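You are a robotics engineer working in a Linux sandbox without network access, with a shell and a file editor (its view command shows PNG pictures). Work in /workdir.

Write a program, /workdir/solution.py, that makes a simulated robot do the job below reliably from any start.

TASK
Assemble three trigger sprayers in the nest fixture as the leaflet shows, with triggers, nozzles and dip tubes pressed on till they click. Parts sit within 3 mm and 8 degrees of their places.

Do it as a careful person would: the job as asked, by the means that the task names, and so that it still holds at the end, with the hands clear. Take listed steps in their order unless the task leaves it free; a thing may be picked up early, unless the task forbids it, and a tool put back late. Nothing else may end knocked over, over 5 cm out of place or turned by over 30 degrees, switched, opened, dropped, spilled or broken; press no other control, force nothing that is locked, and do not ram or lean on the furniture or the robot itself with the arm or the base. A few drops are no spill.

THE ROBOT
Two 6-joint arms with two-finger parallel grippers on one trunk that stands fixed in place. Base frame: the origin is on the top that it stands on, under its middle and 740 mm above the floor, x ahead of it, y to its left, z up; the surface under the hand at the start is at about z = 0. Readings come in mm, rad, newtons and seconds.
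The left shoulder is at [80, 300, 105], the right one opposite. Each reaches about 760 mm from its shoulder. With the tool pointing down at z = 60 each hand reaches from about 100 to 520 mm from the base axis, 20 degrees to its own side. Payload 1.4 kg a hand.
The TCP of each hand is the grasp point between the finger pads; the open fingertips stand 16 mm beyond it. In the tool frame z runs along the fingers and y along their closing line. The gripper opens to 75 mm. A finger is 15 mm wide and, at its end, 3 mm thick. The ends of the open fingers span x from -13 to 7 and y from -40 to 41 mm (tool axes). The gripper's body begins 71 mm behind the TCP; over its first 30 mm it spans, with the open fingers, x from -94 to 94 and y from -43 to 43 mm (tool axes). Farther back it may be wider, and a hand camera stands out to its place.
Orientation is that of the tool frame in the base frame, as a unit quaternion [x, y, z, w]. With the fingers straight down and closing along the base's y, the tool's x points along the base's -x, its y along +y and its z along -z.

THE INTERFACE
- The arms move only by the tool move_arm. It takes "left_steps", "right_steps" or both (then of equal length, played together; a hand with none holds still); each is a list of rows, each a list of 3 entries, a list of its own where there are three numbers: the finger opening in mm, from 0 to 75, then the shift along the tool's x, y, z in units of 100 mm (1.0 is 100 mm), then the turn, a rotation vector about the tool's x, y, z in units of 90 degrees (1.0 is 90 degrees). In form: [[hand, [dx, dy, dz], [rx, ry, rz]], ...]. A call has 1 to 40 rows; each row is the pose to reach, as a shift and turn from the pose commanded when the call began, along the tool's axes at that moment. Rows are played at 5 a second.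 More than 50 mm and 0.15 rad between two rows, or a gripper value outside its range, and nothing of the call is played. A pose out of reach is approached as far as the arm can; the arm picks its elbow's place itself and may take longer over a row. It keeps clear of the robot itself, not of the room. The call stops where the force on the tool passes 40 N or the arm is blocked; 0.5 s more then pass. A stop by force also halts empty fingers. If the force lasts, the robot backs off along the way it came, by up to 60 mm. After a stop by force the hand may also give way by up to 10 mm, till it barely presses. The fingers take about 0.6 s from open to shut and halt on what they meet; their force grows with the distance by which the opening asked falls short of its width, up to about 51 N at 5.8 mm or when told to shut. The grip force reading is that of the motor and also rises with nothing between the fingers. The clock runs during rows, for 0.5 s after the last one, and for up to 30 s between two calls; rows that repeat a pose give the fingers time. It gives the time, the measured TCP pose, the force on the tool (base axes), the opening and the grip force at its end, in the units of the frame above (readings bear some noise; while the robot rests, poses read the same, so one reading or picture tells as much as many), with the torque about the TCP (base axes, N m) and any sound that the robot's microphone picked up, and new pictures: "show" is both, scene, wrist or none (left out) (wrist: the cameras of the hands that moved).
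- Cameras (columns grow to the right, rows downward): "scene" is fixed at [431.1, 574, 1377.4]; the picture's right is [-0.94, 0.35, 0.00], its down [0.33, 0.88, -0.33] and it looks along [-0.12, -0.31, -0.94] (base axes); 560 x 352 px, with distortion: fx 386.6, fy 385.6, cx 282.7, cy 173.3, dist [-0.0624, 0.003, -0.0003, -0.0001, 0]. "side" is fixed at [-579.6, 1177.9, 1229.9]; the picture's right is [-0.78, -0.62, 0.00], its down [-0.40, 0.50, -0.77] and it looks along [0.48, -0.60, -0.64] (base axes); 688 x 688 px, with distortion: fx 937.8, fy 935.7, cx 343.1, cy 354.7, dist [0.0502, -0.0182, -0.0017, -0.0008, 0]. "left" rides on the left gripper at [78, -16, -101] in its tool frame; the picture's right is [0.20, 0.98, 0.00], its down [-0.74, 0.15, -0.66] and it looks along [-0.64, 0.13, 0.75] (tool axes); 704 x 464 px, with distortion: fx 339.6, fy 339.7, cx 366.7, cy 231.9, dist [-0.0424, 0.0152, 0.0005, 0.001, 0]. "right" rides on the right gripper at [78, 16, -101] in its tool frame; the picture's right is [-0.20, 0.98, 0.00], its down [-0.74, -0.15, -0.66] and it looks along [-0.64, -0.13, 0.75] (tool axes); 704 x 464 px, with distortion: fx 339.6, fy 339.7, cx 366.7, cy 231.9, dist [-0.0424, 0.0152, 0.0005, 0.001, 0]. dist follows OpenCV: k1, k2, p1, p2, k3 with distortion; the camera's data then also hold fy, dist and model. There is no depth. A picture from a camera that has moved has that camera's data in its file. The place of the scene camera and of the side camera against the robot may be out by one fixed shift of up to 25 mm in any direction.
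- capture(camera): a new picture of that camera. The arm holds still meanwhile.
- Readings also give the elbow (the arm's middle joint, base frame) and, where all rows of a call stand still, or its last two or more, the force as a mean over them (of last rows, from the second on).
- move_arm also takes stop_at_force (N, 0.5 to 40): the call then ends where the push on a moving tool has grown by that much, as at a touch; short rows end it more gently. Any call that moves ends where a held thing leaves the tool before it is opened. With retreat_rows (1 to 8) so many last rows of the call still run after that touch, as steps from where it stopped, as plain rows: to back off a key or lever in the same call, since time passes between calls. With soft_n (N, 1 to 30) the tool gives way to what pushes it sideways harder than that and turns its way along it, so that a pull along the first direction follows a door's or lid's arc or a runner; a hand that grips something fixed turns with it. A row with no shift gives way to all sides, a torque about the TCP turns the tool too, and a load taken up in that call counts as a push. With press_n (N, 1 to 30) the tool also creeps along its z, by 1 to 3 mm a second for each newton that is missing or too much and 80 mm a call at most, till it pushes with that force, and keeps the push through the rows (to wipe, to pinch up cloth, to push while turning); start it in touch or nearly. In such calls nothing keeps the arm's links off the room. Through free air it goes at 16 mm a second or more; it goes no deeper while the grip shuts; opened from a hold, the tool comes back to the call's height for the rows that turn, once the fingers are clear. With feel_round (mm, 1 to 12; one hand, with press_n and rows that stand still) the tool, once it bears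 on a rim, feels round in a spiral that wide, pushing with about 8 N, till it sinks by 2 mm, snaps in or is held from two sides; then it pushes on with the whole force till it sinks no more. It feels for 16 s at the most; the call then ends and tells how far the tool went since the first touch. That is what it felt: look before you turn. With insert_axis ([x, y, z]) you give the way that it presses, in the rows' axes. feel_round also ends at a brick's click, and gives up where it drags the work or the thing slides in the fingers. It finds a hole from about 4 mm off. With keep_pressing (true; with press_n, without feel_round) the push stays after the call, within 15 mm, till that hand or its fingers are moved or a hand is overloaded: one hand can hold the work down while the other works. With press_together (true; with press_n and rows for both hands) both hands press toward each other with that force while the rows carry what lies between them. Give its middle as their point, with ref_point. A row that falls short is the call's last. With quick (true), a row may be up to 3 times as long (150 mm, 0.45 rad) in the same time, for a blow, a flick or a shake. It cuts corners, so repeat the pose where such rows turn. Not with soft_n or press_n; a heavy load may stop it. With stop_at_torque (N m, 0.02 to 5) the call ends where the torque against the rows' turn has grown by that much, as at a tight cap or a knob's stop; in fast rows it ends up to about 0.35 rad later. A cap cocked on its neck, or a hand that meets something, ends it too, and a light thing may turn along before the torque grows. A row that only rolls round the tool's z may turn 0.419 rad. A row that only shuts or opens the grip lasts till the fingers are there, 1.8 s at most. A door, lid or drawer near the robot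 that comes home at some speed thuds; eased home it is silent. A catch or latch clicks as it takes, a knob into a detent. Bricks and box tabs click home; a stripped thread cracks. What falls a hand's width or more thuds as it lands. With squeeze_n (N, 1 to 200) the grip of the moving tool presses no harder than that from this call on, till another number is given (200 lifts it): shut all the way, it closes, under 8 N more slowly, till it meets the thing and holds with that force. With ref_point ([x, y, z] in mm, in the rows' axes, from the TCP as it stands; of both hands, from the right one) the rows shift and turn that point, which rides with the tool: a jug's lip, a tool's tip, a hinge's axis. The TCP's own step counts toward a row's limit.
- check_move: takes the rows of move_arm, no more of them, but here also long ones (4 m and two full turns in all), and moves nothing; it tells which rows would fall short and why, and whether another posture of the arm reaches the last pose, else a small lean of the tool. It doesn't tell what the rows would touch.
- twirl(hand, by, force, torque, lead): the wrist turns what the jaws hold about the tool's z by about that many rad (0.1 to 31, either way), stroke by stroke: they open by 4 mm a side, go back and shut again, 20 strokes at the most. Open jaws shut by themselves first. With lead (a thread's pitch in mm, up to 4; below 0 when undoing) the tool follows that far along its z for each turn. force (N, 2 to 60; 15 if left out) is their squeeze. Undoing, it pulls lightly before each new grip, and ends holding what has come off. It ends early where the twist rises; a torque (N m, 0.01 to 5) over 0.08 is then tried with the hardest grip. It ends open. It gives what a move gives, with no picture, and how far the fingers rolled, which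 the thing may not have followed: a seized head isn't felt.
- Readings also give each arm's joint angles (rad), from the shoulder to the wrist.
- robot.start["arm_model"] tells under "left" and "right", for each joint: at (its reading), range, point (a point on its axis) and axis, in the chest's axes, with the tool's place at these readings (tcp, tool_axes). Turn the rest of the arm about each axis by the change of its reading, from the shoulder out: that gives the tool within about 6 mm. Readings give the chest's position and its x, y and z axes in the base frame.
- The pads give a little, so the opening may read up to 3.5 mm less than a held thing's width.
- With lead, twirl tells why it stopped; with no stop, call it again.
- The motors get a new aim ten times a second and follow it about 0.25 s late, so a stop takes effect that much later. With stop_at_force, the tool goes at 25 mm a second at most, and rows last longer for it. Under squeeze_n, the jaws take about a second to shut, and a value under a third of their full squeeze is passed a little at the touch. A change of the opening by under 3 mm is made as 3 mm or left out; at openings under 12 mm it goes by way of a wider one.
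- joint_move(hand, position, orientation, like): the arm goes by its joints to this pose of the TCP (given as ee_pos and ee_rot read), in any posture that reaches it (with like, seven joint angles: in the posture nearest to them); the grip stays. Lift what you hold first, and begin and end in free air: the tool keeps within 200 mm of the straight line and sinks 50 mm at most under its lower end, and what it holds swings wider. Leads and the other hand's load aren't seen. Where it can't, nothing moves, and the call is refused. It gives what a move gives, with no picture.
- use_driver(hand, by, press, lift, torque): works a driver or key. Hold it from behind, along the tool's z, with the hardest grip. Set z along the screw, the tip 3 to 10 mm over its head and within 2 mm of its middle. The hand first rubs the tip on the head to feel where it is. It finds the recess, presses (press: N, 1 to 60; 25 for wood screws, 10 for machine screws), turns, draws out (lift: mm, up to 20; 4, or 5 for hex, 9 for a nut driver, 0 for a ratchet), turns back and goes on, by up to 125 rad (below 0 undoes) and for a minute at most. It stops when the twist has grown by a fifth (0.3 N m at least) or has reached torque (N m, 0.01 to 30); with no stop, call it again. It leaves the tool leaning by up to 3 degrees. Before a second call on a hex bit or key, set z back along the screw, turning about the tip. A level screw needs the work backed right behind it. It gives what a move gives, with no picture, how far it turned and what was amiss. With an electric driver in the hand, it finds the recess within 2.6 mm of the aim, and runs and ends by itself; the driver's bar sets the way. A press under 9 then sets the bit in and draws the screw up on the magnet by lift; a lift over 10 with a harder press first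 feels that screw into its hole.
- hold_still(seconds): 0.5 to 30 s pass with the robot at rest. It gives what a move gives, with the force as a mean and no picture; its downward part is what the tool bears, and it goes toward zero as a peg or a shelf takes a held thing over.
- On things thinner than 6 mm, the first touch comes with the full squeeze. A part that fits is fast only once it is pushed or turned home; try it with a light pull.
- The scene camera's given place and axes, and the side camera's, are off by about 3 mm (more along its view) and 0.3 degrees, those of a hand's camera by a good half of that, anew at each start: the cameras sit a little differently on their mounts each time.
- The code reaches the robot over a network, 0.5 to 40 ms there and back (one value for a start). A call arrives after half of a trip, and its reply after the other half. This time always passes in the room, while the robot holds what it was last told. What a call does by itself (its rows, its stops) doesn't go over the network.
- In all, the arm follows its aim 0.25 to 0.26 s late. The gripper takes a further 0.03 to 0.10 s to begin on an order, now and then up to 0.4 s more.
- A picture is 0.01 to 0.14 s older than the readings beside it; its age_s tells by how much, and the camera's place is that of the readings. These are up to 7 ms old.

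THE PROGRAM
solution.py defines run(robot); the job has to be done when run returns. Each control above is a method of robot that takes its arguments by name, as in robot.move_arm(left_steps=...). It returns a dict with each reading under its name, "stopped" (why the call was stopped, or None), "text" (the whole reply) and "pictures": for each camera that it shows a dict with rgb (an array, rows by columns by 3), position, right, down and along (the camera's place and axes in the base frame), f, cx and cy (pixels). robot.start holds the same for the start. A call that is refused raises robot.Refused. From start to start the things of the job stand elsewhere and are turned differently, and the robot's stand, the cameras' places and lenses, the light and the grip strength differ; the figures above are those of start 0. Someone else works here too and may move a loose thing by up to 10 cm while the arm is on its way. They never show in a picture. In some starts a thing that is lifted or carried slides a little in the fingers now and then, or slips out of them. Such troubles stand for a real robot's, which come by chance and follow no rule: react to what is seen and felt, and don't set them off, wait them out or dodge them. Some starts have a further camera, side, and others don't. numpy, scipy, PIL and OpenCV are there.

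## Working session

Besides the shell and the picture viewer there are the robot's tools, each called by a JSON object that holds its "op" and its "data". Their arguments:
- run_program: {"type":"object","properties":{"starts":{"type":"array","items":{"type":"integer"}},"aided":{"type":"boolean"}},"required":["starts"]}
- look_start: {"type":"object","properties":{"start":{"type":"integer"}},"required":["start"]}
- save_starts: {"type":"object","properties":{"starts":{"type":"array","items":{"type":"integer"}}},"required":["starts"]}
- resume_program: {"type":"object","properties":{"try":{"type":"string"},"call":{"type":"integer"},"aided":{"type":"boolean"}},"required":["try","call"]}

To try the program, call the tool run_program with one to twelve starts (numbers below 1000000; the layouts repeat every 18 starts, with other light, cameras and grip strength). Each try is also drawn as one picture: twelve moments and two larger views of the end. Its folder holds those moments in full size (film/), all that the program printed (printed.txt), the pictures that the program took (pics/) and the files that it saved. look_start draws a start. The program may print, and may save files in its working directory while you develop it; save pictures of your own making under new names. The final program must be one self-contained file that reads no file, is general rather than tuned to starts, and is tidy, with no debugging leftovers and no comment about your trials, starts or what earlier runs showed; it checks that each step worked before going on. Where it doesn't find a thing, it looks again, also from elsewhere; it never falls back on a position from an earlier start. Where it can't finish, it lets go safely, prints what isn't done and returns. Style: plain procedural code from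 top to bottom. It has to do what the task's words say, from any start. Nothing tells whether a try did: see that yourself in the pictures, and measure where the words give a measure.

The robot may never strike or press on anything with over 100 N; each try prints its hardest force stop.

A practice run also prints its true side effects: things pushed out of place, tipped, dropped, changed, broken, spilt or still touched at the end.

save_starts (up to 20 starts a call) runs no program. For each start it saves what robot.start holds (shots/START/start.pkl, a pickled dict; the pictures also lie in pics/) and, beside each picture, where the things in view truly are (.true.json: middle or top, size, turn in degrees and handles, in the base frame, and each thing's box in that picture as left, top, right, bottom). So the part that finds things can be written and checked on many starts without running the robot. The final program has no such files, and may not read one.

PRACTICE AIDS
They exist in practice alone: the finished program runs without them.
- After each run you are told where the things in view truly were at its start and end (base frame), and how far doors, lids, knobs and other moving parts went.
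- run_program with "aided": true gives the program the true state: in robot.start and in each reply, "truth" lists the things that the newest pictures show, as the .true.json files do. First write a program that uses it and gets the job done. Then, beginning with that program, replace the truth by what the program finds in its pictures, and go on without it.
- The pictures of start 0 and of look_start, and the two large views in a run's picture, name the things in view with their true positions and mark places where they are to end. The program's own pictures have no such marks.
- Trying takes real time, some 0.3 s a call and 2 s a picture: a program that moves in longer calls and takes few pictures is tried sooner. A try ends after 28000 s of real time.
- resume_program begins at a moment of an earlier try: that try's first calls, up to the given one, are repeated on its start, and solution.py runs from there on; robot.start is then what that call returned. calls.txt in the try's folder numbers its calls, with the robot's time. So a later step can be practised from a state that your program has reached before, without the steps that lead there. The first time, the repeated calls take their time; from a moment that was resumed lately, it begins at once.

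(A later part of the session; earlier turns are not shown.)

View /workdir/view/a.png

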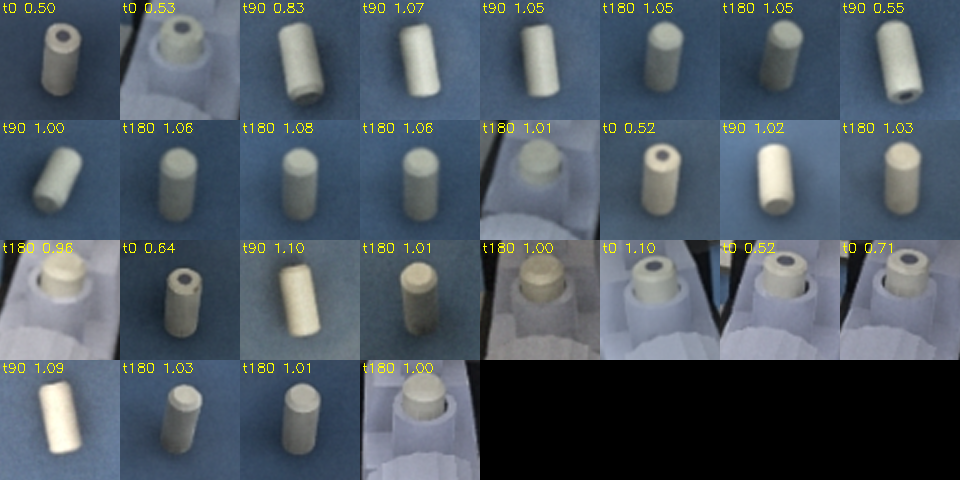

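```bash
cd /workdir && wc -l src/*.py && cat src/j_act.py
```

```text
    91 src/a_geom.py
   205 src/b_models.py
   229 src/c_arm.py
   357 src/d_see.py
   158 src/e_space.py
    73 src/f_find.py
   275 src/g_parts.py
   110 src/h_survey.py
   184 src/i_plan.py
   395 src/j_act.py
    94 src/k_run.py
  2171 total


# ---------------------------------------------------------------- close looks

STEPS = np.kron(np.eye(6), [[1], [-1]])     # both ways along each axis, then about each
SLIDES = [(0, 0, down, 0, tilt, 0) for down, tilt in (
    (3, 0), (0, 0.2), (0, -0.2), (-2.5, 0), (6, 0), (3, 0.25), (3, -0.25), (0, 0.45), (0, -0.45))]
POCKET_PLAY = np.array([1.4, 1.4, 0, 0, 0, 2 * DEG])


def stirred(pose, frame, steps):
    """The pose as moved by each step, which is given along and about the frame's axes."""
    return frame @ nudge(np.eye(4), steps) @ inv(frame) @ pose


def refine(job, view, thing, start, sigmas, steps=(), frame=None, by_colour=False):
    """The thing as fitted to one view about a start, or about a step from it if that fits badly.

    The sigmas say how freely it may move along and about the axes of the frame.
    """
    rigid = Record(**{**vars(view), "firm": view.firm * 1e4})
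    load = view.arm.load
    if load:
        load.pose = view.pose @ inv(view.arm.mount) @ load.held
    others = [t for t in [*job.furniture, *job.parts, load] if t and t is not thing]
    frame = shift(*start[:3, 3]) if frame is None else frame
    slack = gap(stirred(start, frame, np.diag(sigmas)), start)
    best = None
    for pose in stirred(start, frame, [np.zeros(6), *steps]):
        trial = new_thing(thing.kind, pose)
        trial.firm, trial.by_colour = np.linalg.inv(slack.T @ slack), by_colour
        adjust([rigid], [trial], (7, 5, 3.5, 2.5, 2), others, steady=True)
        share, count = edge_share([view], trial, others)
        trial.share = share * count / (count + 3)
        best = trial if best is None or trial.share > best.share + 0.03 else best
        if best.share > 0.55:
            break
    note("refine", thing.kind, best.share, count, gap(best.pose, start) / spread(1, DEG))
    job.debug.append((view, best, others))
    return best


def true_up(job, view, place):
    """Correct the view and the arm's model by where the furniture next to a place shows."""
    arm = view.arm
    marks = [thing for thing in job.furniture if thing.kind in FURNITURE[1:]]
    far = [length(apply(mark.pose, mark.shape.points) - place).min() for mark in marks]
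    if min(far) < 70:
        mark = marks[np.argmin(far)]
        fitted = refine(job, view, mark, mark.pose, spread(1.2, 0.004), 2.5 * STEPS[:6])
        if fitted.share > 0.4:
            error = mark.pose @ inv(fitted.pose)
            arm.base, view.pose = error @ arm.base, error @ view.pose


def forget(job, part, views=()):
    """Strike a part off, so that it will be looked for round where it was."""
    job.parts = [other for other in job.parts if other is not part]
    job.clues.append((part.kind, apply(part.pose, [part.shape.middle])[0] * [1, 1, 0], views))
    note("FORGET", *job.clues[-1][:2])


def confirm(job, view, part):
    """Bring a loose part's pose up to date, or forget it if it is no longer there."""
    true_up(job, view, part.pose[:3, 3])
    loose = (1.5, 1.5, 0.1, 0.004, 0.004, 0.1) if part.level else (1.5, 1.5, 0.6, 0.05, 0.05, 0.1)
    fitted = refine(job, view, part, part.pose, loose, 2.5 * STEPS[:4],
                    by_colour=part.kind in VIOLET or job.floor[cells_of(part.pose[:3, 3])] == 0)
    fitted.belief = belief([view], fitted, job.furniture + [p for p in job.parts if p is not part])
    note("belief", fitted.belief)
    if fitted.belief < 0.33:
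        forget(job, part, [view])
        return False
    part.pose = fitted.pose
    return True


def check_load(job, view, fresh=False):
    """See how the part sits in the fingers.

    One picture tells no depth: a part that was just taken is fitted across the line of
    sight, and later on by how it would slide and tilt under its weight.
    """
    load, tool = view.arm.load, view.pose @ inv(view.arm.mount)
    pads = tool @ shift(z=TIP - 3)
    way = np.cross((pads - view.pose)[:3, 3], tool[:3, Y]) if fresh else np.array([0, 0, -1])
    frame = pads @ turn(Y, np.arctan2(way @ tool[:3, X], way @ tool[:3, Z]))
    fitted = refine(job, view, load, tool @ load.taken, (0.15, 0.3, 1.0, 0.02, 0.03, 0.02),
                    2 * STEPS[4:6] if fresh else SLIDES, frame)
    note("held", load.kind, fitted.share, gap(inv(tool) @ fitted.pose, load.taken) / spread(1, DEG))
    if fitted.share > 0.35:
        load.held = inv(tool) @ fitted.pose
        load.taken = load.held if fresh else load.taken


def check_body(job, view, nest):
    """Bring a body's place in its pocket up to date, with what sits on it. It gives the fit."""
    body, home = seated(job, "body", nest), seat_pose(job, "body", nest)
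    fitted = refine(job, view, body, home, (0.8, 0.8, 0.1, 0.002, 0.002, 0.015), 2 * STEPS[:4])
    if fitted.share > 0.3:
        body.pose = nudge(home, np.clip(gap(fitted.pose, home), -POCKET_PLAY, POCKET_PLAY))
        for part in job.parts:
            if part.nest == nest and part is not body:
                part.pose = seat_pose(job, part.kind, nest)
    return fitted


def viewpoint(job, arm, tool, rise):
    """Joint angles near a hand pose but higher up, from which the camera looks down on it."""
    place = apply(tool, [(0, 0, TIP - 3)])[0]
    outward = unit((place - [60, 300 * arm.side, 0]) * [1, 1, 0])
    steps = np.array([(pull, less, lean) for pull in (-25, 0, 25, 50, 90)
                      for less in (-25, 0, 15, 30, 50) for lean in (-35, -20, -10, 0, 10, 20, 35)])
    pull, less, lean = steps.T[..., None]
    poses = nudge(tool, np.hstack([(rise - less) * unit([0, 0, 1] - tool[:3, Z]) - pull * outward,
                                   lean * DEG * np.cross(outward, [0, 0, 1])]))
    q, cameras = reach(arm, poses), poses @ arm.mount
    spots = project(arm.sample, apply(inv(cameras), [place])[:, 0]) / arm.sample.size
    slack = leeway(q - arm.error[:6])
    room = headroom(obstacles(job), arm, np.nan_to_num(q), 75)[:, 2]
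    return q[np.argmin(np.abs(steps) @ [0.4, 1, 1] + 30 * np.maximum(8 - room, 0)
                       + 2000 * length(spots - spots.clip(0.13, (0.87, 0.68)))
                       + 300 * np.maximum(0.75 - unit(cameras[:, :3, 3] - place)[:, Z], 0)
                       + 1e5 * np.maximum(0.04 - slack, 0))]


# ---------------------------------------------------------------- handling

FLEX = 0.16                     # mm by which each newton lifts the hand, unseen by the readings
PROBES = [(0, 0), (0, 0), (1.4, 0), (-1.4, 0), (0, 1.3), (0, -1.3), (2.7, 0), (-2.7, 0)]


def holding(job, arm):
    """Whether the load is still between the fingers. If it has gone, it is to be looked for."""
    if arm.load and job.reply["stopped"]:
        set_fingers(job, arm, 0, 4)
    if arm.load and arm.width < arm.load.width - 5.5:
        arm.load.pose = hand_now(arm) @ arm.load.held
        forget(job, arm.load)
        arm.load = None
    return bool(arm.load)


def let_go(job, arm):
    """Open the fingers and leave the load where it is."""
    part, arm.load = arm.load, None
    part.pose = hand_now(arm) @ part.held
    job.parts.append(part)
    set_fingers(job, arm, part.width + PLAY)


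def back_off(job, arm, far):
    now = hand_now(arm)
    for share in (1, 0.7, 0.4):
        goal = moved(now, share * far * way_out(now))
        if leeway(reach(arm, goal) - arm.error[:6]) > -0.05:
            return glide(job, arm, goal, 10, 0)
    return False


def shut(job, arm, tool, width):
    """Shut the fingers gently, holding a pose. False unless they meet something of that width."""
    aim = read_joints(arm, stretch(arm, tool), arm.way)
    for arm.opening, rows in ((width + 6.5, 1), (width + 3.2, 1), (0, 3)):
        play(job, arm, [aim] * rows)
    return -4.5 < arm.width - width < 2.5


def grasp(job, arm, part):
    """From just above its grip, close in on the part by sight and shut the fingers on it."""
    tilt = 0.004 if part.level else 0.03
    fitted = refine(job, look(job, arm), part, part.pose, (0.5, 0.5, 0.5, tilt, tilt, 0.04),
                    2 * STEPS[:4])
    tool, meant = fitted.pose @ part.grip, inv(part.grip)
    if fitted.share > 0.35 and glide(job, arm, tool, 5) and shut(job, arm, tool, part.width):
        off = 0.5 * gap(inv(hand_now(arm)) @ fitted.pose, meant)
        note("grip", part.kind, off / spread(1, DEG), arm.width, part.width, arm.force)
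        part.held = part.taken = nudge(meant, off * [1, 0, 1, 0, 1, 0])
        arm.load, job.parts = part, [other for other in job.parts if other is not part]
        check_load(job, look(job, arm), True)
    else:
        note("no grip", fitted.share, arm.width, part.width)
        set_fingers(job, arm, max(arm.opening, part.width + PLAY))


def widest_opening(job, arm, part, tool):
    """How far there is room to open the fingers round the part."""
    openings = np.minimum(part.width + PLAY + np.array([0, 5, 10, 15]), 75)
    room = headroom(obstacles(job, part), arm, [stretch(arm, tool)] * 3, openings[1:])
    return openings[np.cumprod(room[:, 1] > 0.6).sum()]


def pick(job, plan):
    """Take the part as planned. False if it has to be planned anew."""
    arm, part = plan.arm, plan.part
    part.pose, part.grip, part.width = part.pose @ plan.alike, plan.grip, plan.width
    planned = part.pose @ part.grip
    set_error(arm, arm.error)
    travel(job, arm, viewpoint(job, arm, planned, 75), 75)
    if not confirm(job, look(job, arm), part):
        arm.failures.append((planned, 2))
        return False
    tool = part.pose @ part.grip
    if length(gap(tool, planned) / spread(4, 6 * DEG)) > 1:
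        return False
    near = (travel(job, arm, stretch(arm, moved(tool, 28 * way_out(tool))),
                   widest_opening(job, arm, part, tool))
            and glide(job, arm, moved(tool, 6 * way_out(tool)), 8))
    if near:
        grasp(job, arm, part)
    if not arm.load:
        arm.failures.append((tool, 5 if near else 25))
        note("FAILED PICK", near)
    back_off(job, arm, 28)
    return holding(job, arm)


def set_down(job, arm, put):
    """Put the load down on the table. If the hand doesn't get there, it keeps the load."""
    part = arm.load
    if travel(job, arm, stretch(arm, shift(z=25) @ put.tool)) and holding(job, arm):
        check_load(job, look(job, arm))
        lowest = apply(put.tool @ part.held, part.shape.corners)[:, Z].min()
        feed(job, arm, shift(z=max(0.5 - lowest, -0.5)) @ put.tool, np.array([0, 0, -1]), 7, 0)
        if holding(job, arm):
            let_go(job, arm)
            middles = apply(np.array([part.pose, put.part]), [part.shape.middle])[:, 0]
            part.pose, part.level = moved(put.part, (middles[0] - middles[1]) * [1, 1, 0]), True
        back_off(job, arm, 28)
    arm.failures.append((put.tool, 25 if arm.load else 2))


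def put_aside(job, arm):
    """Set the load down wherever that is easiest, if need be tilted as it is."""
    part, puts, maps = arm.load, PUTS[arm.load.kind], obstacles(job)
    as_it_is = hand_now(arm) @ part.held
    corners = apply(as_it_is, part.shape.corners)
    as_it_is = shift(*-corners.mean(0)[:2], -corners[:, Z].min()) @ as_it_is
    places = free_places(job, maps, part.kind) @ np.array([*puts.poses, as_it_is])[:, None]
    tools, ends = shift(z=1) @ places @ part.grip, [*puts.ends, -1]
    costs = hand_costs(maps, arm, tools.reshape(-1, 4, 4), [part.width + PLAY],
                       [np.array([0, 0, 30])]).reshape(tools.shape[:2])
    costs[1:] += 12
    costs[-1] += 20
    for k in np.argsort(costs, None)[:3]:
        i, j = np.unravel_index(k, costs.shape)
        if holding(job, arm) and costs[i, j] < np.inf:
            set_down(job, arm, Record(part=places[ends[i], j], tool=tools[i, j]))
    if holding(job, arm):
        now = hand_now(arm)
        feed(job, arm, shift(z=TIP - now[Z, 3]) @ now, np.array([0, 0, -1]), now[Z, 3] - TIP, 0)
        let_go(job, arm)
        back_off(job, arm, 40)
        forget(job, part)


def shortfall(arm, goal, way):
    """How far the hand truly stands short of a pose."""
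    return (gap(goal, hand_now(arm))[:3] - [0, 0, FLEX * max(arm.force[Z], 0)]) @ way


def feed(job, arm, goal, way, start, end):
    """Step toward a hand pose, from and to so far short of it, till something resists."""
    for short in np.linspace(start, end, int(abs(start - end) / 3.5) + 2):
        if not glide(job, arm, moved(goal, -short * way), 5) or arm.force @ way < -7:
            break
        note("in", short, gap(hand_now(arm), goal)[:3], arm.force)


def lean_on(job, arm, way, force):
    """Push harder by so many newtons, bending each soft joint by what that force needs."""
    q = true_joints(arm)
    J = jacobian(arm, q, apply(tool_at(arm, q), [(0, 0, TIP - 3)])[0])
    ahead = J[:3].T @ way / STIFFNESS + np.linalg.solve(J, [0, 0, FLEX * way[Z], 0, 0, 0])
    return play(job, arm, joints_for(arm, arm.aim) + np.outer([1, 2, 3, 3, 3], force * ahead / 3))


def press(job, arm, way):
    """Push harder and harder till it clicks, then ease off to a light touch."""
    for _ in range(8):
        if job.clicks > 0 or arm.force @ way < -27 or not lean_on(job, arm, way, 5):
            break
        note("press", arm.force, job.clicks)
    for _ in range(3):
        if arm.force @ way < -6:
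            lean_on(job, arm, way, max(arm.force @ way + 4, -10))
            note("ease", arm.force, job.clicks)


def drive_home(job, arm, goal, way):
    """Press the load on. If the fingers meet the work before it clicks, take it farther back."""
    part = arm.load
    press(job, arm, way)
    for _ in range(2):
        if job.clicks > 0 or not holding(job, arm):
            return
        note("REGRIP", shortfall(arm, goal, way))
        before = moved(goal, -shortfall(arm, goal, way) * way)
        goal = moved(before, -2.5 * way - [0, 0, 1.2 * length(way[:2])])
        part.held = part.taken = inv(goal) @ before @ part.held
        set_fingers(job, arm, part.width + PLAY)
        glide(job, arm, goal, 5)
        if shut(job, arm, goal, part.width):
            press(job, arm, way)


def choose_seat(job, arm, nests):
    """The nest that suits the load best and the turn to give it there; None if none does."""
    part = arm.load
    costs = seat_costs(job, obstacles(job), arm, part.kind, nests,
                       grip_table([(part.grip, part.width, 0)]))
    i, j, _ = np.unravel_index(costs.argmin(), costs.shape)
    if np.isinf(costs.min()):
        return None
    return Record(nest=nests[i], alike=SYMMETRY.get(part.kind, [np.eye(4)])[j])


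def line_up(job, arm, choice, way):
    """Bring the load before its seat by sight. It gives the hand's pose for seating it, or None."""
    part, entry = arm.load, SEATS[arm.load.kind].entry
    goal = seat_pose(job, part.kind, choice.nest) @ choice.alike @ inv(part.held)
    moving = travel(job, arm, stretch(arm, moved(goal, -(entry + 13) * way)))
    for short in (entry + 6, None):
        if not holding(job, arm):
            return None
        if not moving:
            arm.failures.append((goal, 25))
            return None
        view = look(job, arm)
        check_load(job, view)
        true_up(job, view, goal[:3, 3] * [1, 1, 0.5])
        if part.kind != "body":
            check_body(job, view, choice.nest)
        if length(gap(inv(part.held), part.grip) / spread(3.5, 8 * DEG)) > 1:
            part.grip, part.taken = inv(part.held), part.held
            note("SLID")
            if not choose_seat(job, arm, [choice.nest]):
                return None
        goal = seat_pose(job, part.kind, choice.nest) @ choice.alike @ inv(part.held)
        moving = short and glide(job, arm, moved(goal, -short * way), 6)
    return goal


def insert(job, arm, nests):
    """Seat the load and let go of it. If it won't go in, it stays in the hand."""
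    part, seat = arm.load, SEATS[arm.load.kind]
    way, choice = job.fixture.pose[:3, :3] @ seat.way, choose_seat(job, arm, nests)
    set_error(arm, arm.error)
    job.clicks = 0
    for probe in PROBES if choice else ():
        goal = line_up(job, arm, choice, way)
        if goal is None:
            return
        across = unit(np.cross(way, goal[:3, :3] @ arm.mount[:3, 3]))
        goal = moved(goal, probe @ np.array([np.cross(across, way), across]))
        feed(job, arm, goal, way, seat.entry + 2.5, seat.spare)
        guided = shortfall(arm, goal, way) < seat.guided
        note("FED", part.kind, probe, shortfall(arm, goal, way), arm.force)
        if guided and seat.clicks:
            drive_home(job, arm, goal, way)
        if holding(job, arm) and (job.clicks > 0 if seat.clicks else guided):
            let_go(job, arm)
            part.nest, part.level = choice.nest, False
            part.pose = seat_pose(job, part.kind, choice.nest)
        if not arm.load:
            glide(job, arm, moved(hand_now(arm), -5 * way), 6, 0)
            back_off(job, arm, 22)
            return
        note("RETRY")
        glide(job, arm, moved(goal, -(seat.entry + 13 + 5 * guided) * way), 8)
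        if guided:
            break
    arm.failures += [(goal, 5)] if choice else []


def check_seated(job, arm, part):
    """Look at a part that was just let go in its seat, and count it loose again if it isn't."""
    set_fingers(job, arm, 60)
    view, body = look(job, arm), seated(job, "body", part.nest)
    true_up(job, view, body.pose[:3, 3])
    snug = check_body(job, view, part.nest)
    free = refine(job, view, body, body.pose, (1.5, 1.5, 1.5, 0.05, 0.05, 0.05), 4 * STEPS[:5])
    off = length(gap(free.pose, body.pose) / spread(3, 6 * DEG))
    note("body", snug.share, free.share, off)
    if snug.share < 0.3 or (free.share > snug.share + 0.15 and off > 1):
        note("BODY OFF")
        if part is body:
            part.nest, part.pose = None, free.pose
    if part is not body:
        sigmas = [*(0.3 + 1.5 * np.abs(SEATS[part.kind].way)), 0.02, 0.02, 0.03]
        fitted = refine(job, view, part, part.pose, sigmas)
        note("result", part.kind, fitted.share, gap(fitted.pose, part.pose) / spread(1, DEG))
        if job.clicks < 1 if SEATS[part.kind].clicks else fitted.share < 0.35:
            forget(job, part, [view])
```

```bash
cd /workdir && cat src/i_plan.py src/k_run.py
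```

```text
# ---------------------------------------------------------------- planning

def grip_family(centre, width, angles, depth, toll=0.0, axes=np.eye(4)):
    """Grips that close along the axes' y and lean by the angles about it, either way round.

    The fingertips reach depth beyond the centre.
    """
    poses = shift(*centre) @ axes @ turn(Y, np.pi - np.array(angles) * DEG) @ shift(z=depth - TIP)
    return [(pose @ turn(Z, flip), width, toll) for pose in poses for flip in (0, np.pi)]


def grip_table(*families):
    poses, widths, tolls = map(np.array, zip(*sum(families, [])))
    return Record(poses=poses, widths=widths, tolls=tolls)


ROUND = np.arange(-175, 180, 10)
ACROSS = ROUND[np.abs(np.sin(ROUND * DEG)) > 0.5]
ACROSS_DEPTH = (3.7 - 6 * np.abs(np.cos(ACROSS * DEG))) / np.abs(np.sin(ACROSS * DEG))
GRIPS = {
    "body": grip_table(
        grip_family((-4, 0, 27), 27, ROUND, 5), grip_family((3, 0, 28), 27, ROUND, 4, 1),
        grip_family((-10.5, 0, 27), 63, ROUND, 4, 3, turn(Z, np.pi / 2)),
        grip_family((-33.5, 0, COLLAR), 30.8, ROUND, 4, 5),
        grip_family((POST, 0, 54), 9.9, range(-60, 61, 10), 3, 8),
        grip_family((POST, 0, 55), 9.9, range(-60, 61, 10), 2, 8, turn(Z, np.pi / 2))),
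    "piston": grip_table(
        grip_family((0, 0, 17.5), 9.6, range(-30, 51, 10), 2.5),
        grip_family((0, 0, 10), 9.6, ACROSS, ACROSS_DEPTH, 3)),
    "trigger": grip_table(
        grip_family((0, 0, 7), 16.7, ROUND - 2, 3),
        grip_family((0, 0, 8), 16.7, ROUND - 2, 2, 2),
        grip_family((0, 0, 6.1), 12.3, ROUND, 3, 3, turn(X, np.pi / 2))),
    "nozzle": grip_table(
        grip_family((0, 0, 8), 17, ROUND, 4.5), grip_family((0, 0, 8), 17, ROUND, 2.3, 1)),
    "tube": grip_table(
        grip_family((-14.8, 0, 0), 11.8, (38, 42), 0.3),
        grip_family((-14.1, 0, 0), 11.8, (38, 42, 46), 0.3, 2.9),
        grip_family((-14.1, 0, 0), 11.8, range(-30, 31, 10), 2, 3))}


def put_table(kind, *groups):
    """Ways to set a part down. Each group is a rest, then poses from which it tips into that."""
    sizes = [len(group) for group in groups]
    return Record(poses=resting(kind, *sum(groups, [])),
                  ends=np.repeat(np.cumsum([0, *sizes[:-1]]), sizes))


PUTS = {"body": put_table("body", [(0, 0), (0, 10), (0, -10)], [(-27.3, 0)]),
        "piston": put_table("piston", [(0, 0), (8, 0), (-8, 0)], [(90, 0), (115, 0)]),
        "trigger": put_table("trigger", [(-33.5, 0), (0, 0), (40, 0), (-33.5, 35), (-33.5, -35)],
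                             [(90, 0), (80, 0)]),
        "nozzle": put_table("nozzle", [(0, 0), (20, 0), (-20, 0)], [(90, 0), (110, 0)]),
        "tube": put_table("tube", [(-2.6, 0)])}
SYMMETRY = {"piston": turn(Z, np.arange(24) * 15 * DEG), "nozzle": turn(Z, np.arange(4) * 90 * DEG)}

# A part's pose on the body and the way in; how far short of that pose it first meets the
# body, is surely guided, and needs to be carried no further; and whether it must click.
SEATS = {kind: Record(pose=shift(*place), way=np.array(way), entry=entry, guided=guided,
                      spare=spare, clicks=clicks)
         for kind, place, way, entry, guided, spare, clicks in (
             ("body", (0, 0, 0), (0, 0, -1), 17, 4, 0.3, False),
             ("piston", (BORE, 0, 35), (0, 0, -1), 14.2, 8, 2.5, False),
             ("trigger", (POST, 0, 47.7), (0, 0, -1), 22.6, 6.5, 0.3, True),
             ("nozzle", (POST, 0, 60.3), (0, 0, -1), 10, 5.5, 0.3, True),
             ("tube", (-34.3, 0, COLLAR + 0.3), (1, 0, 0), 7.6, 4.5, 0, True))}
PLAY = 10                       # how much wider than a part the fingers open
TRANSFER = 12.0                 # the cost of setting a part down and taking it anew


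def seated(job, kind, nest):
    return next((part for part in job.parts if part.kind == kind and part.nest == nest), None)


def seat_pose(job, kind, nest):
    if kind == "body":
        return job.fixture.pose @ shift(4.6, (nest - 1) * NEST_PITCH, PLATE)
    return seated(job, "body", nest).pose @ SEATS[kind].pose


def way_out(tools):
    """Up, as far as that is along the faces of the fingers."""
    closing = tools[..., :3, Y]
    return unit([0, 0, 1] - closing * closing[..., Z:])


def moved(T, by):
    return shift(*np.moveaxis(by, -1, 0)) @ T


def hand_costs(maps, arm, tools, openings, clearances):
    """How awkward each hand pose is; infinite where it can't be had or be left by a clearance."""
    q = reach(arm, tools)
    slack = np.min([leeway(reach(arm, moved(tools, by / 6)) - arm.error[:6])
                    for by in [np.zeros(3), *clearances]], 0)
    openings = [np.minimum(opening, np.full(len(tools), 75)) for opening in openings]
    costs = np.full(len(tools), np.inf)
    usable = np.flatnonzero((slack > 0.04) & (np.abs(tools[:, Z, Y]) < 0.7))
    for some in np.array_split(usable, len(usable) // 400 + 1) if len(usable) else ():
        room = np.min([headroom(maps, arm, q[some], opening[some]) for opening in openings], 0)
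        lean = np.hypot(np.pi - q[some, 1:4].sum(1) - 12 * DEG, q[some, 4] - np.pi / 2)
        costs[some] = (np.where(room[:, 0] < 0.6, np.inf, (room[:, 1:] < 0.6) @ [4, 1.5, 0.5])
                       + 20 * np.maximum(0.2 - slack[some], 0) + (lean / (25 * DEG)) ** 2
                       + np.interp(elbow_room(arm, links(arm, q[some])), (-3, 10, 30), (12, 3, 0))
                       + np.maximum(-arm.side * tools[some, Y, 3] - 110, 0) / 15
                       + (q[some, 5] / 2) ** 2)
        for tool, toll in arm.failures:
            costs[some] += toll * np.exp(-length(gap(tools[some], tool) / spread(15, 0.3)) ** 2)
    return costs


def pick_costs(maps, arm, kind, poses, exact=False):
    """The cost of each grip on a part at each of the poses."""
    grips = GRIPS[kind]
    tools = poses[:, None] @ grips.poses
    costs = np.full(tools.shape[:2], np.inf)
    down = tools[..., Z, Z] < -0.55
    widths = np.broadcast_to(grips.widths, down.shape)[down]
    costs[down] = hand_costs(maps, arm, tools[down], [widths + PLAY, widths][:1 + exact],
                             [30 * way_out(tools[down])])
    return costs + grips.tolls


def seat_costs(job, maps, arm, kind, nests, grips):
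    """The cost of each grip for each turn in which a part may sit in each of the nests."""
    poses = np.array([seat_pose(job, kind, nest) @ SYMMETRY.get(kind, [np.eye(4)]) for nest in nests])
    out = -job.fixture.pose[:3, :3] @ SEATS[kind].way
    tools = moved(poses, out * (SEATS[kind].spare or 2.5))[:, :, None] @ grips.poses
    widths = np.broadcast_to(grips.widths, tools.shape[:3]).ravel()
    costs = hand_costs(maps, arm, tools.reshape(-1, 4, 4), [widths + PLAY, widths],
                       [out * (SEATS[kind].entry + 12), np.array([0, 0, 25])])
    return costs.reshape(tools.shape[:3]) + np.where(grips.tolls < 3, 0, np.inf)


def free_places(job, maps, kind):
    """Poses on the table with room round them for setting a part down, in 16 turns each."""
    free = (job.table & (maps[0] == 0)).astype(np.uint8)
    points = table_grid(10).reshape(-1, 3)
    room = cv2.distanceTransform(free, cv2.DIST_L2, 5)[cells_of(points)]
    room -= SHAPES[kind].radius
    scores = np.minimum(room, 70) - 0.15 * length(points - [210, 0, 0]) - 500 * (room < 15)
    spots = []
    while not spots or len(spots) < 10 and scores.max() > -400:
        spots.append(points[scores.argmax()])
        scores[length(points - spots[-1]) < 90] = -999
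    return (shift(*np.transpose(spots))[:, None] @ turn(Z, np.arange(16) * np.pi / 8)).reshape(-1, 4, 4)


def plan_moves(job, part, nests):
    """The cheapest way to get a part to one of the nests, by way of the table if need be.

    It gives the arm and grip to take it with and, unless it then goes straight to its
    seat, how to set it down. With no nests, any grip will do.
    """
    kind, grips, puts, maps = part.kind, GRIPS[part.kind], PUTS[part.kind], obstacles(job, part)
    alike = SYMMETRY.get(kind, np.eye(4)[None])
    take = np.array([pick_costs(maps, arm, kind, part.pose @ alike, True) for arm in job.arms])
    direct = np.array([seat_costs(job, maps, arm, kind, nests, grips).min((0, 1)) if nests
                       else grips.tolls for arm in job.arms])
    onward, costs = direct, []
    places = free_places(job, maps, kind) @ puts.poses[:, None]
    for count, enough in ((1, 2 * TRANSFER), (len(places), 5 * TRANSFER)):
        if (take + onward[:, None]).min() < enough or np.isinf(take.min() + direct.min()):
            break
        costs += [[pick_costs(maps, arm, kind, poses) for arm in job.arms]
                  for poses in places[len(costs):count]]
        for _ in range(4):
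            left = (costs + onward[:, None]).min((1, 3))
            if kind in SYMMETRY:
                same = left[0].reshape((-1, 16, 1) if kind == "piston" else (-1, 4, 4))
                same[:] = same.min(1, keepdims=True)
            left = left[puts.ends[:count]] + 3 * (puts.ends != np.arange(len(places)))[:count, None]
            put = costs + left[:, None, :, None] + TRANSFER
            onward = np.minimum(direct, put.min((0, 2)))
    total = take + onward[:, None]
    side, k, g = np.unravel_index(total.argmin(), total.shape)
    plan = Record(part=part, nests=nests, cost=total.min(), arm=job.arms[side], alike=alike[k],
                  grip=grips.poses[g], width=grips.widths[g], put=None)
    if onward[side, g] < direct[side, g]:
        i, j = np.unravel_index(put[:, side, :, g].argmin(), put[:, side, :, g].shape)
        plan.put = Record(part=places[puts.ends[i], j], tool=places[i, j] @ plan.grip)
    return plan

# ---------------------------------------------------------------- the job

def open_nests(job, kind):
    """The nests that have all the earlier parts and lack this one."""
    stage = list(SEATS).index(kind)
    return [nest for nest in range(3) if sum(part.nest == nest for part in job.parts) == stage]


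def neighbours(job, things, far):
    """The loose parts that lie near the things and weren't moved away before, nearest first."""
    points = np.vstack([apply(thing.pose, thing.shape.points) for thing in things])
    loose = [part for part in job.parts if part.nest is None and not part.cleared]
    gaps = [length(points - apply(part.pose, [part.shape.middle])).min() for part in loose]
    return [loose[k] for k in np.argsort(gaps) if gaps[k] < far]


def clear_nests(job):
    """A plan for moving away a loose part that the bodies would cover or shut in, if there is one."""
    bodies = height_map([new_thing("body", seat_pose(job, "body", nest)) for nest in range(3)])
    later = Record(**{**vars(job), "floor": np.maximum(job.floor, bodies)})
    bodies = cv2.dilate(bodies, None, iterations=3)
    for part in neighbours(job, [job.fixture], 110):
        plan = plan_moves(job, part, [])
        covered = bodies[cells_of(apply(part.pose, part.shape.points))].any()
        if (np.inf if covered else plan_moves(later, part, []).cost) > plan.cost + 10:
            note("MAKE ROOM", part.kind, part.pose[:3, 3], covered)
            return plan
    return None


def next_move(job, loose, nests):
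    """A plan for the easiest of the parts or, if none can be had, for making room round them."""
    plan = min((plan_moves(job, part, nests) for part in loose), key=lambda plan: plan.cost)
    for part in neighbours(job, [*loose, job.fixture], 70):
        if np.isinf(plan.cost):
            plan = plan_moves(job, part, [])
            note("MAKE ROOM", part.kind, part.pose[:3, 3], plan.cost)
    return plan


def carry_out(job, plan):
    arm, part = plan.arm, plan.part
    if not pick(job, plan):
        return
    if plan.put:
        set_down(job, arm, plan.put)
    elif plan.nests:
        insert(job, arm, plan.nests)
    if holding(job, arm):
        note("PUT ASIDE")
        put_aside(job, arm)
        part.cleared = True
    elif part.nest is not None:
        check_seated(job, arm, part)


def assemble(job, kind):
    """Fit a part of this kind in each nest."""
    searched = False
    for _ in range(30):
        while job.clues:
            search(job, *job.clues.pop())
        note("checkpoint", job)
        nests = open_nests(job, kind)
        loose = [part for part in job.parts if part.kind == kind and part.nest is None]
        if not nests or (searched and not loose):
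            return
        if not loose:
            searched = True
            search(job, kind, np.array([250, 100, 0]))
            continue
        plan = (kind == "body" and clear_nests(job)) or next_move(job, loose, nests)
        note("PLAN", plan.part.kind, plan.part.pose[:3, 3], plan.arm.name, plan.cost, bool(plan.put))
        if np.isinf(plan.cost):
            return
        carry_out(job, plan)


def run(robot):
    job = Record(robot=robot, reply=robot.start, clicks=0, clues=[], parts=[], debug=[],
                 furniture=[new_thing("stand", np.eye(4))],
                 arms=[new_arm("left", 1, robot.start), new_arm("right", -1, robot.start)])
    job.floor = height_map(job.furniture)
    survey(job)
    job.fixture = next((thing for thing in job.furniture if thing.kind == "fixture"), None)
    for kind in SEATS if job.fixture else ():
        assemble(job, kind)
    for arm in job.arms:
        park(job, arm)
    for nest in range(3):
        lacking = [kind for kind in SEATS if not seated(job, kind, nest)]
        if lacking:
            print(f"Not done: the sprayer in nest {nest + 1} lacks its {', '.join(lacking)}.")
```

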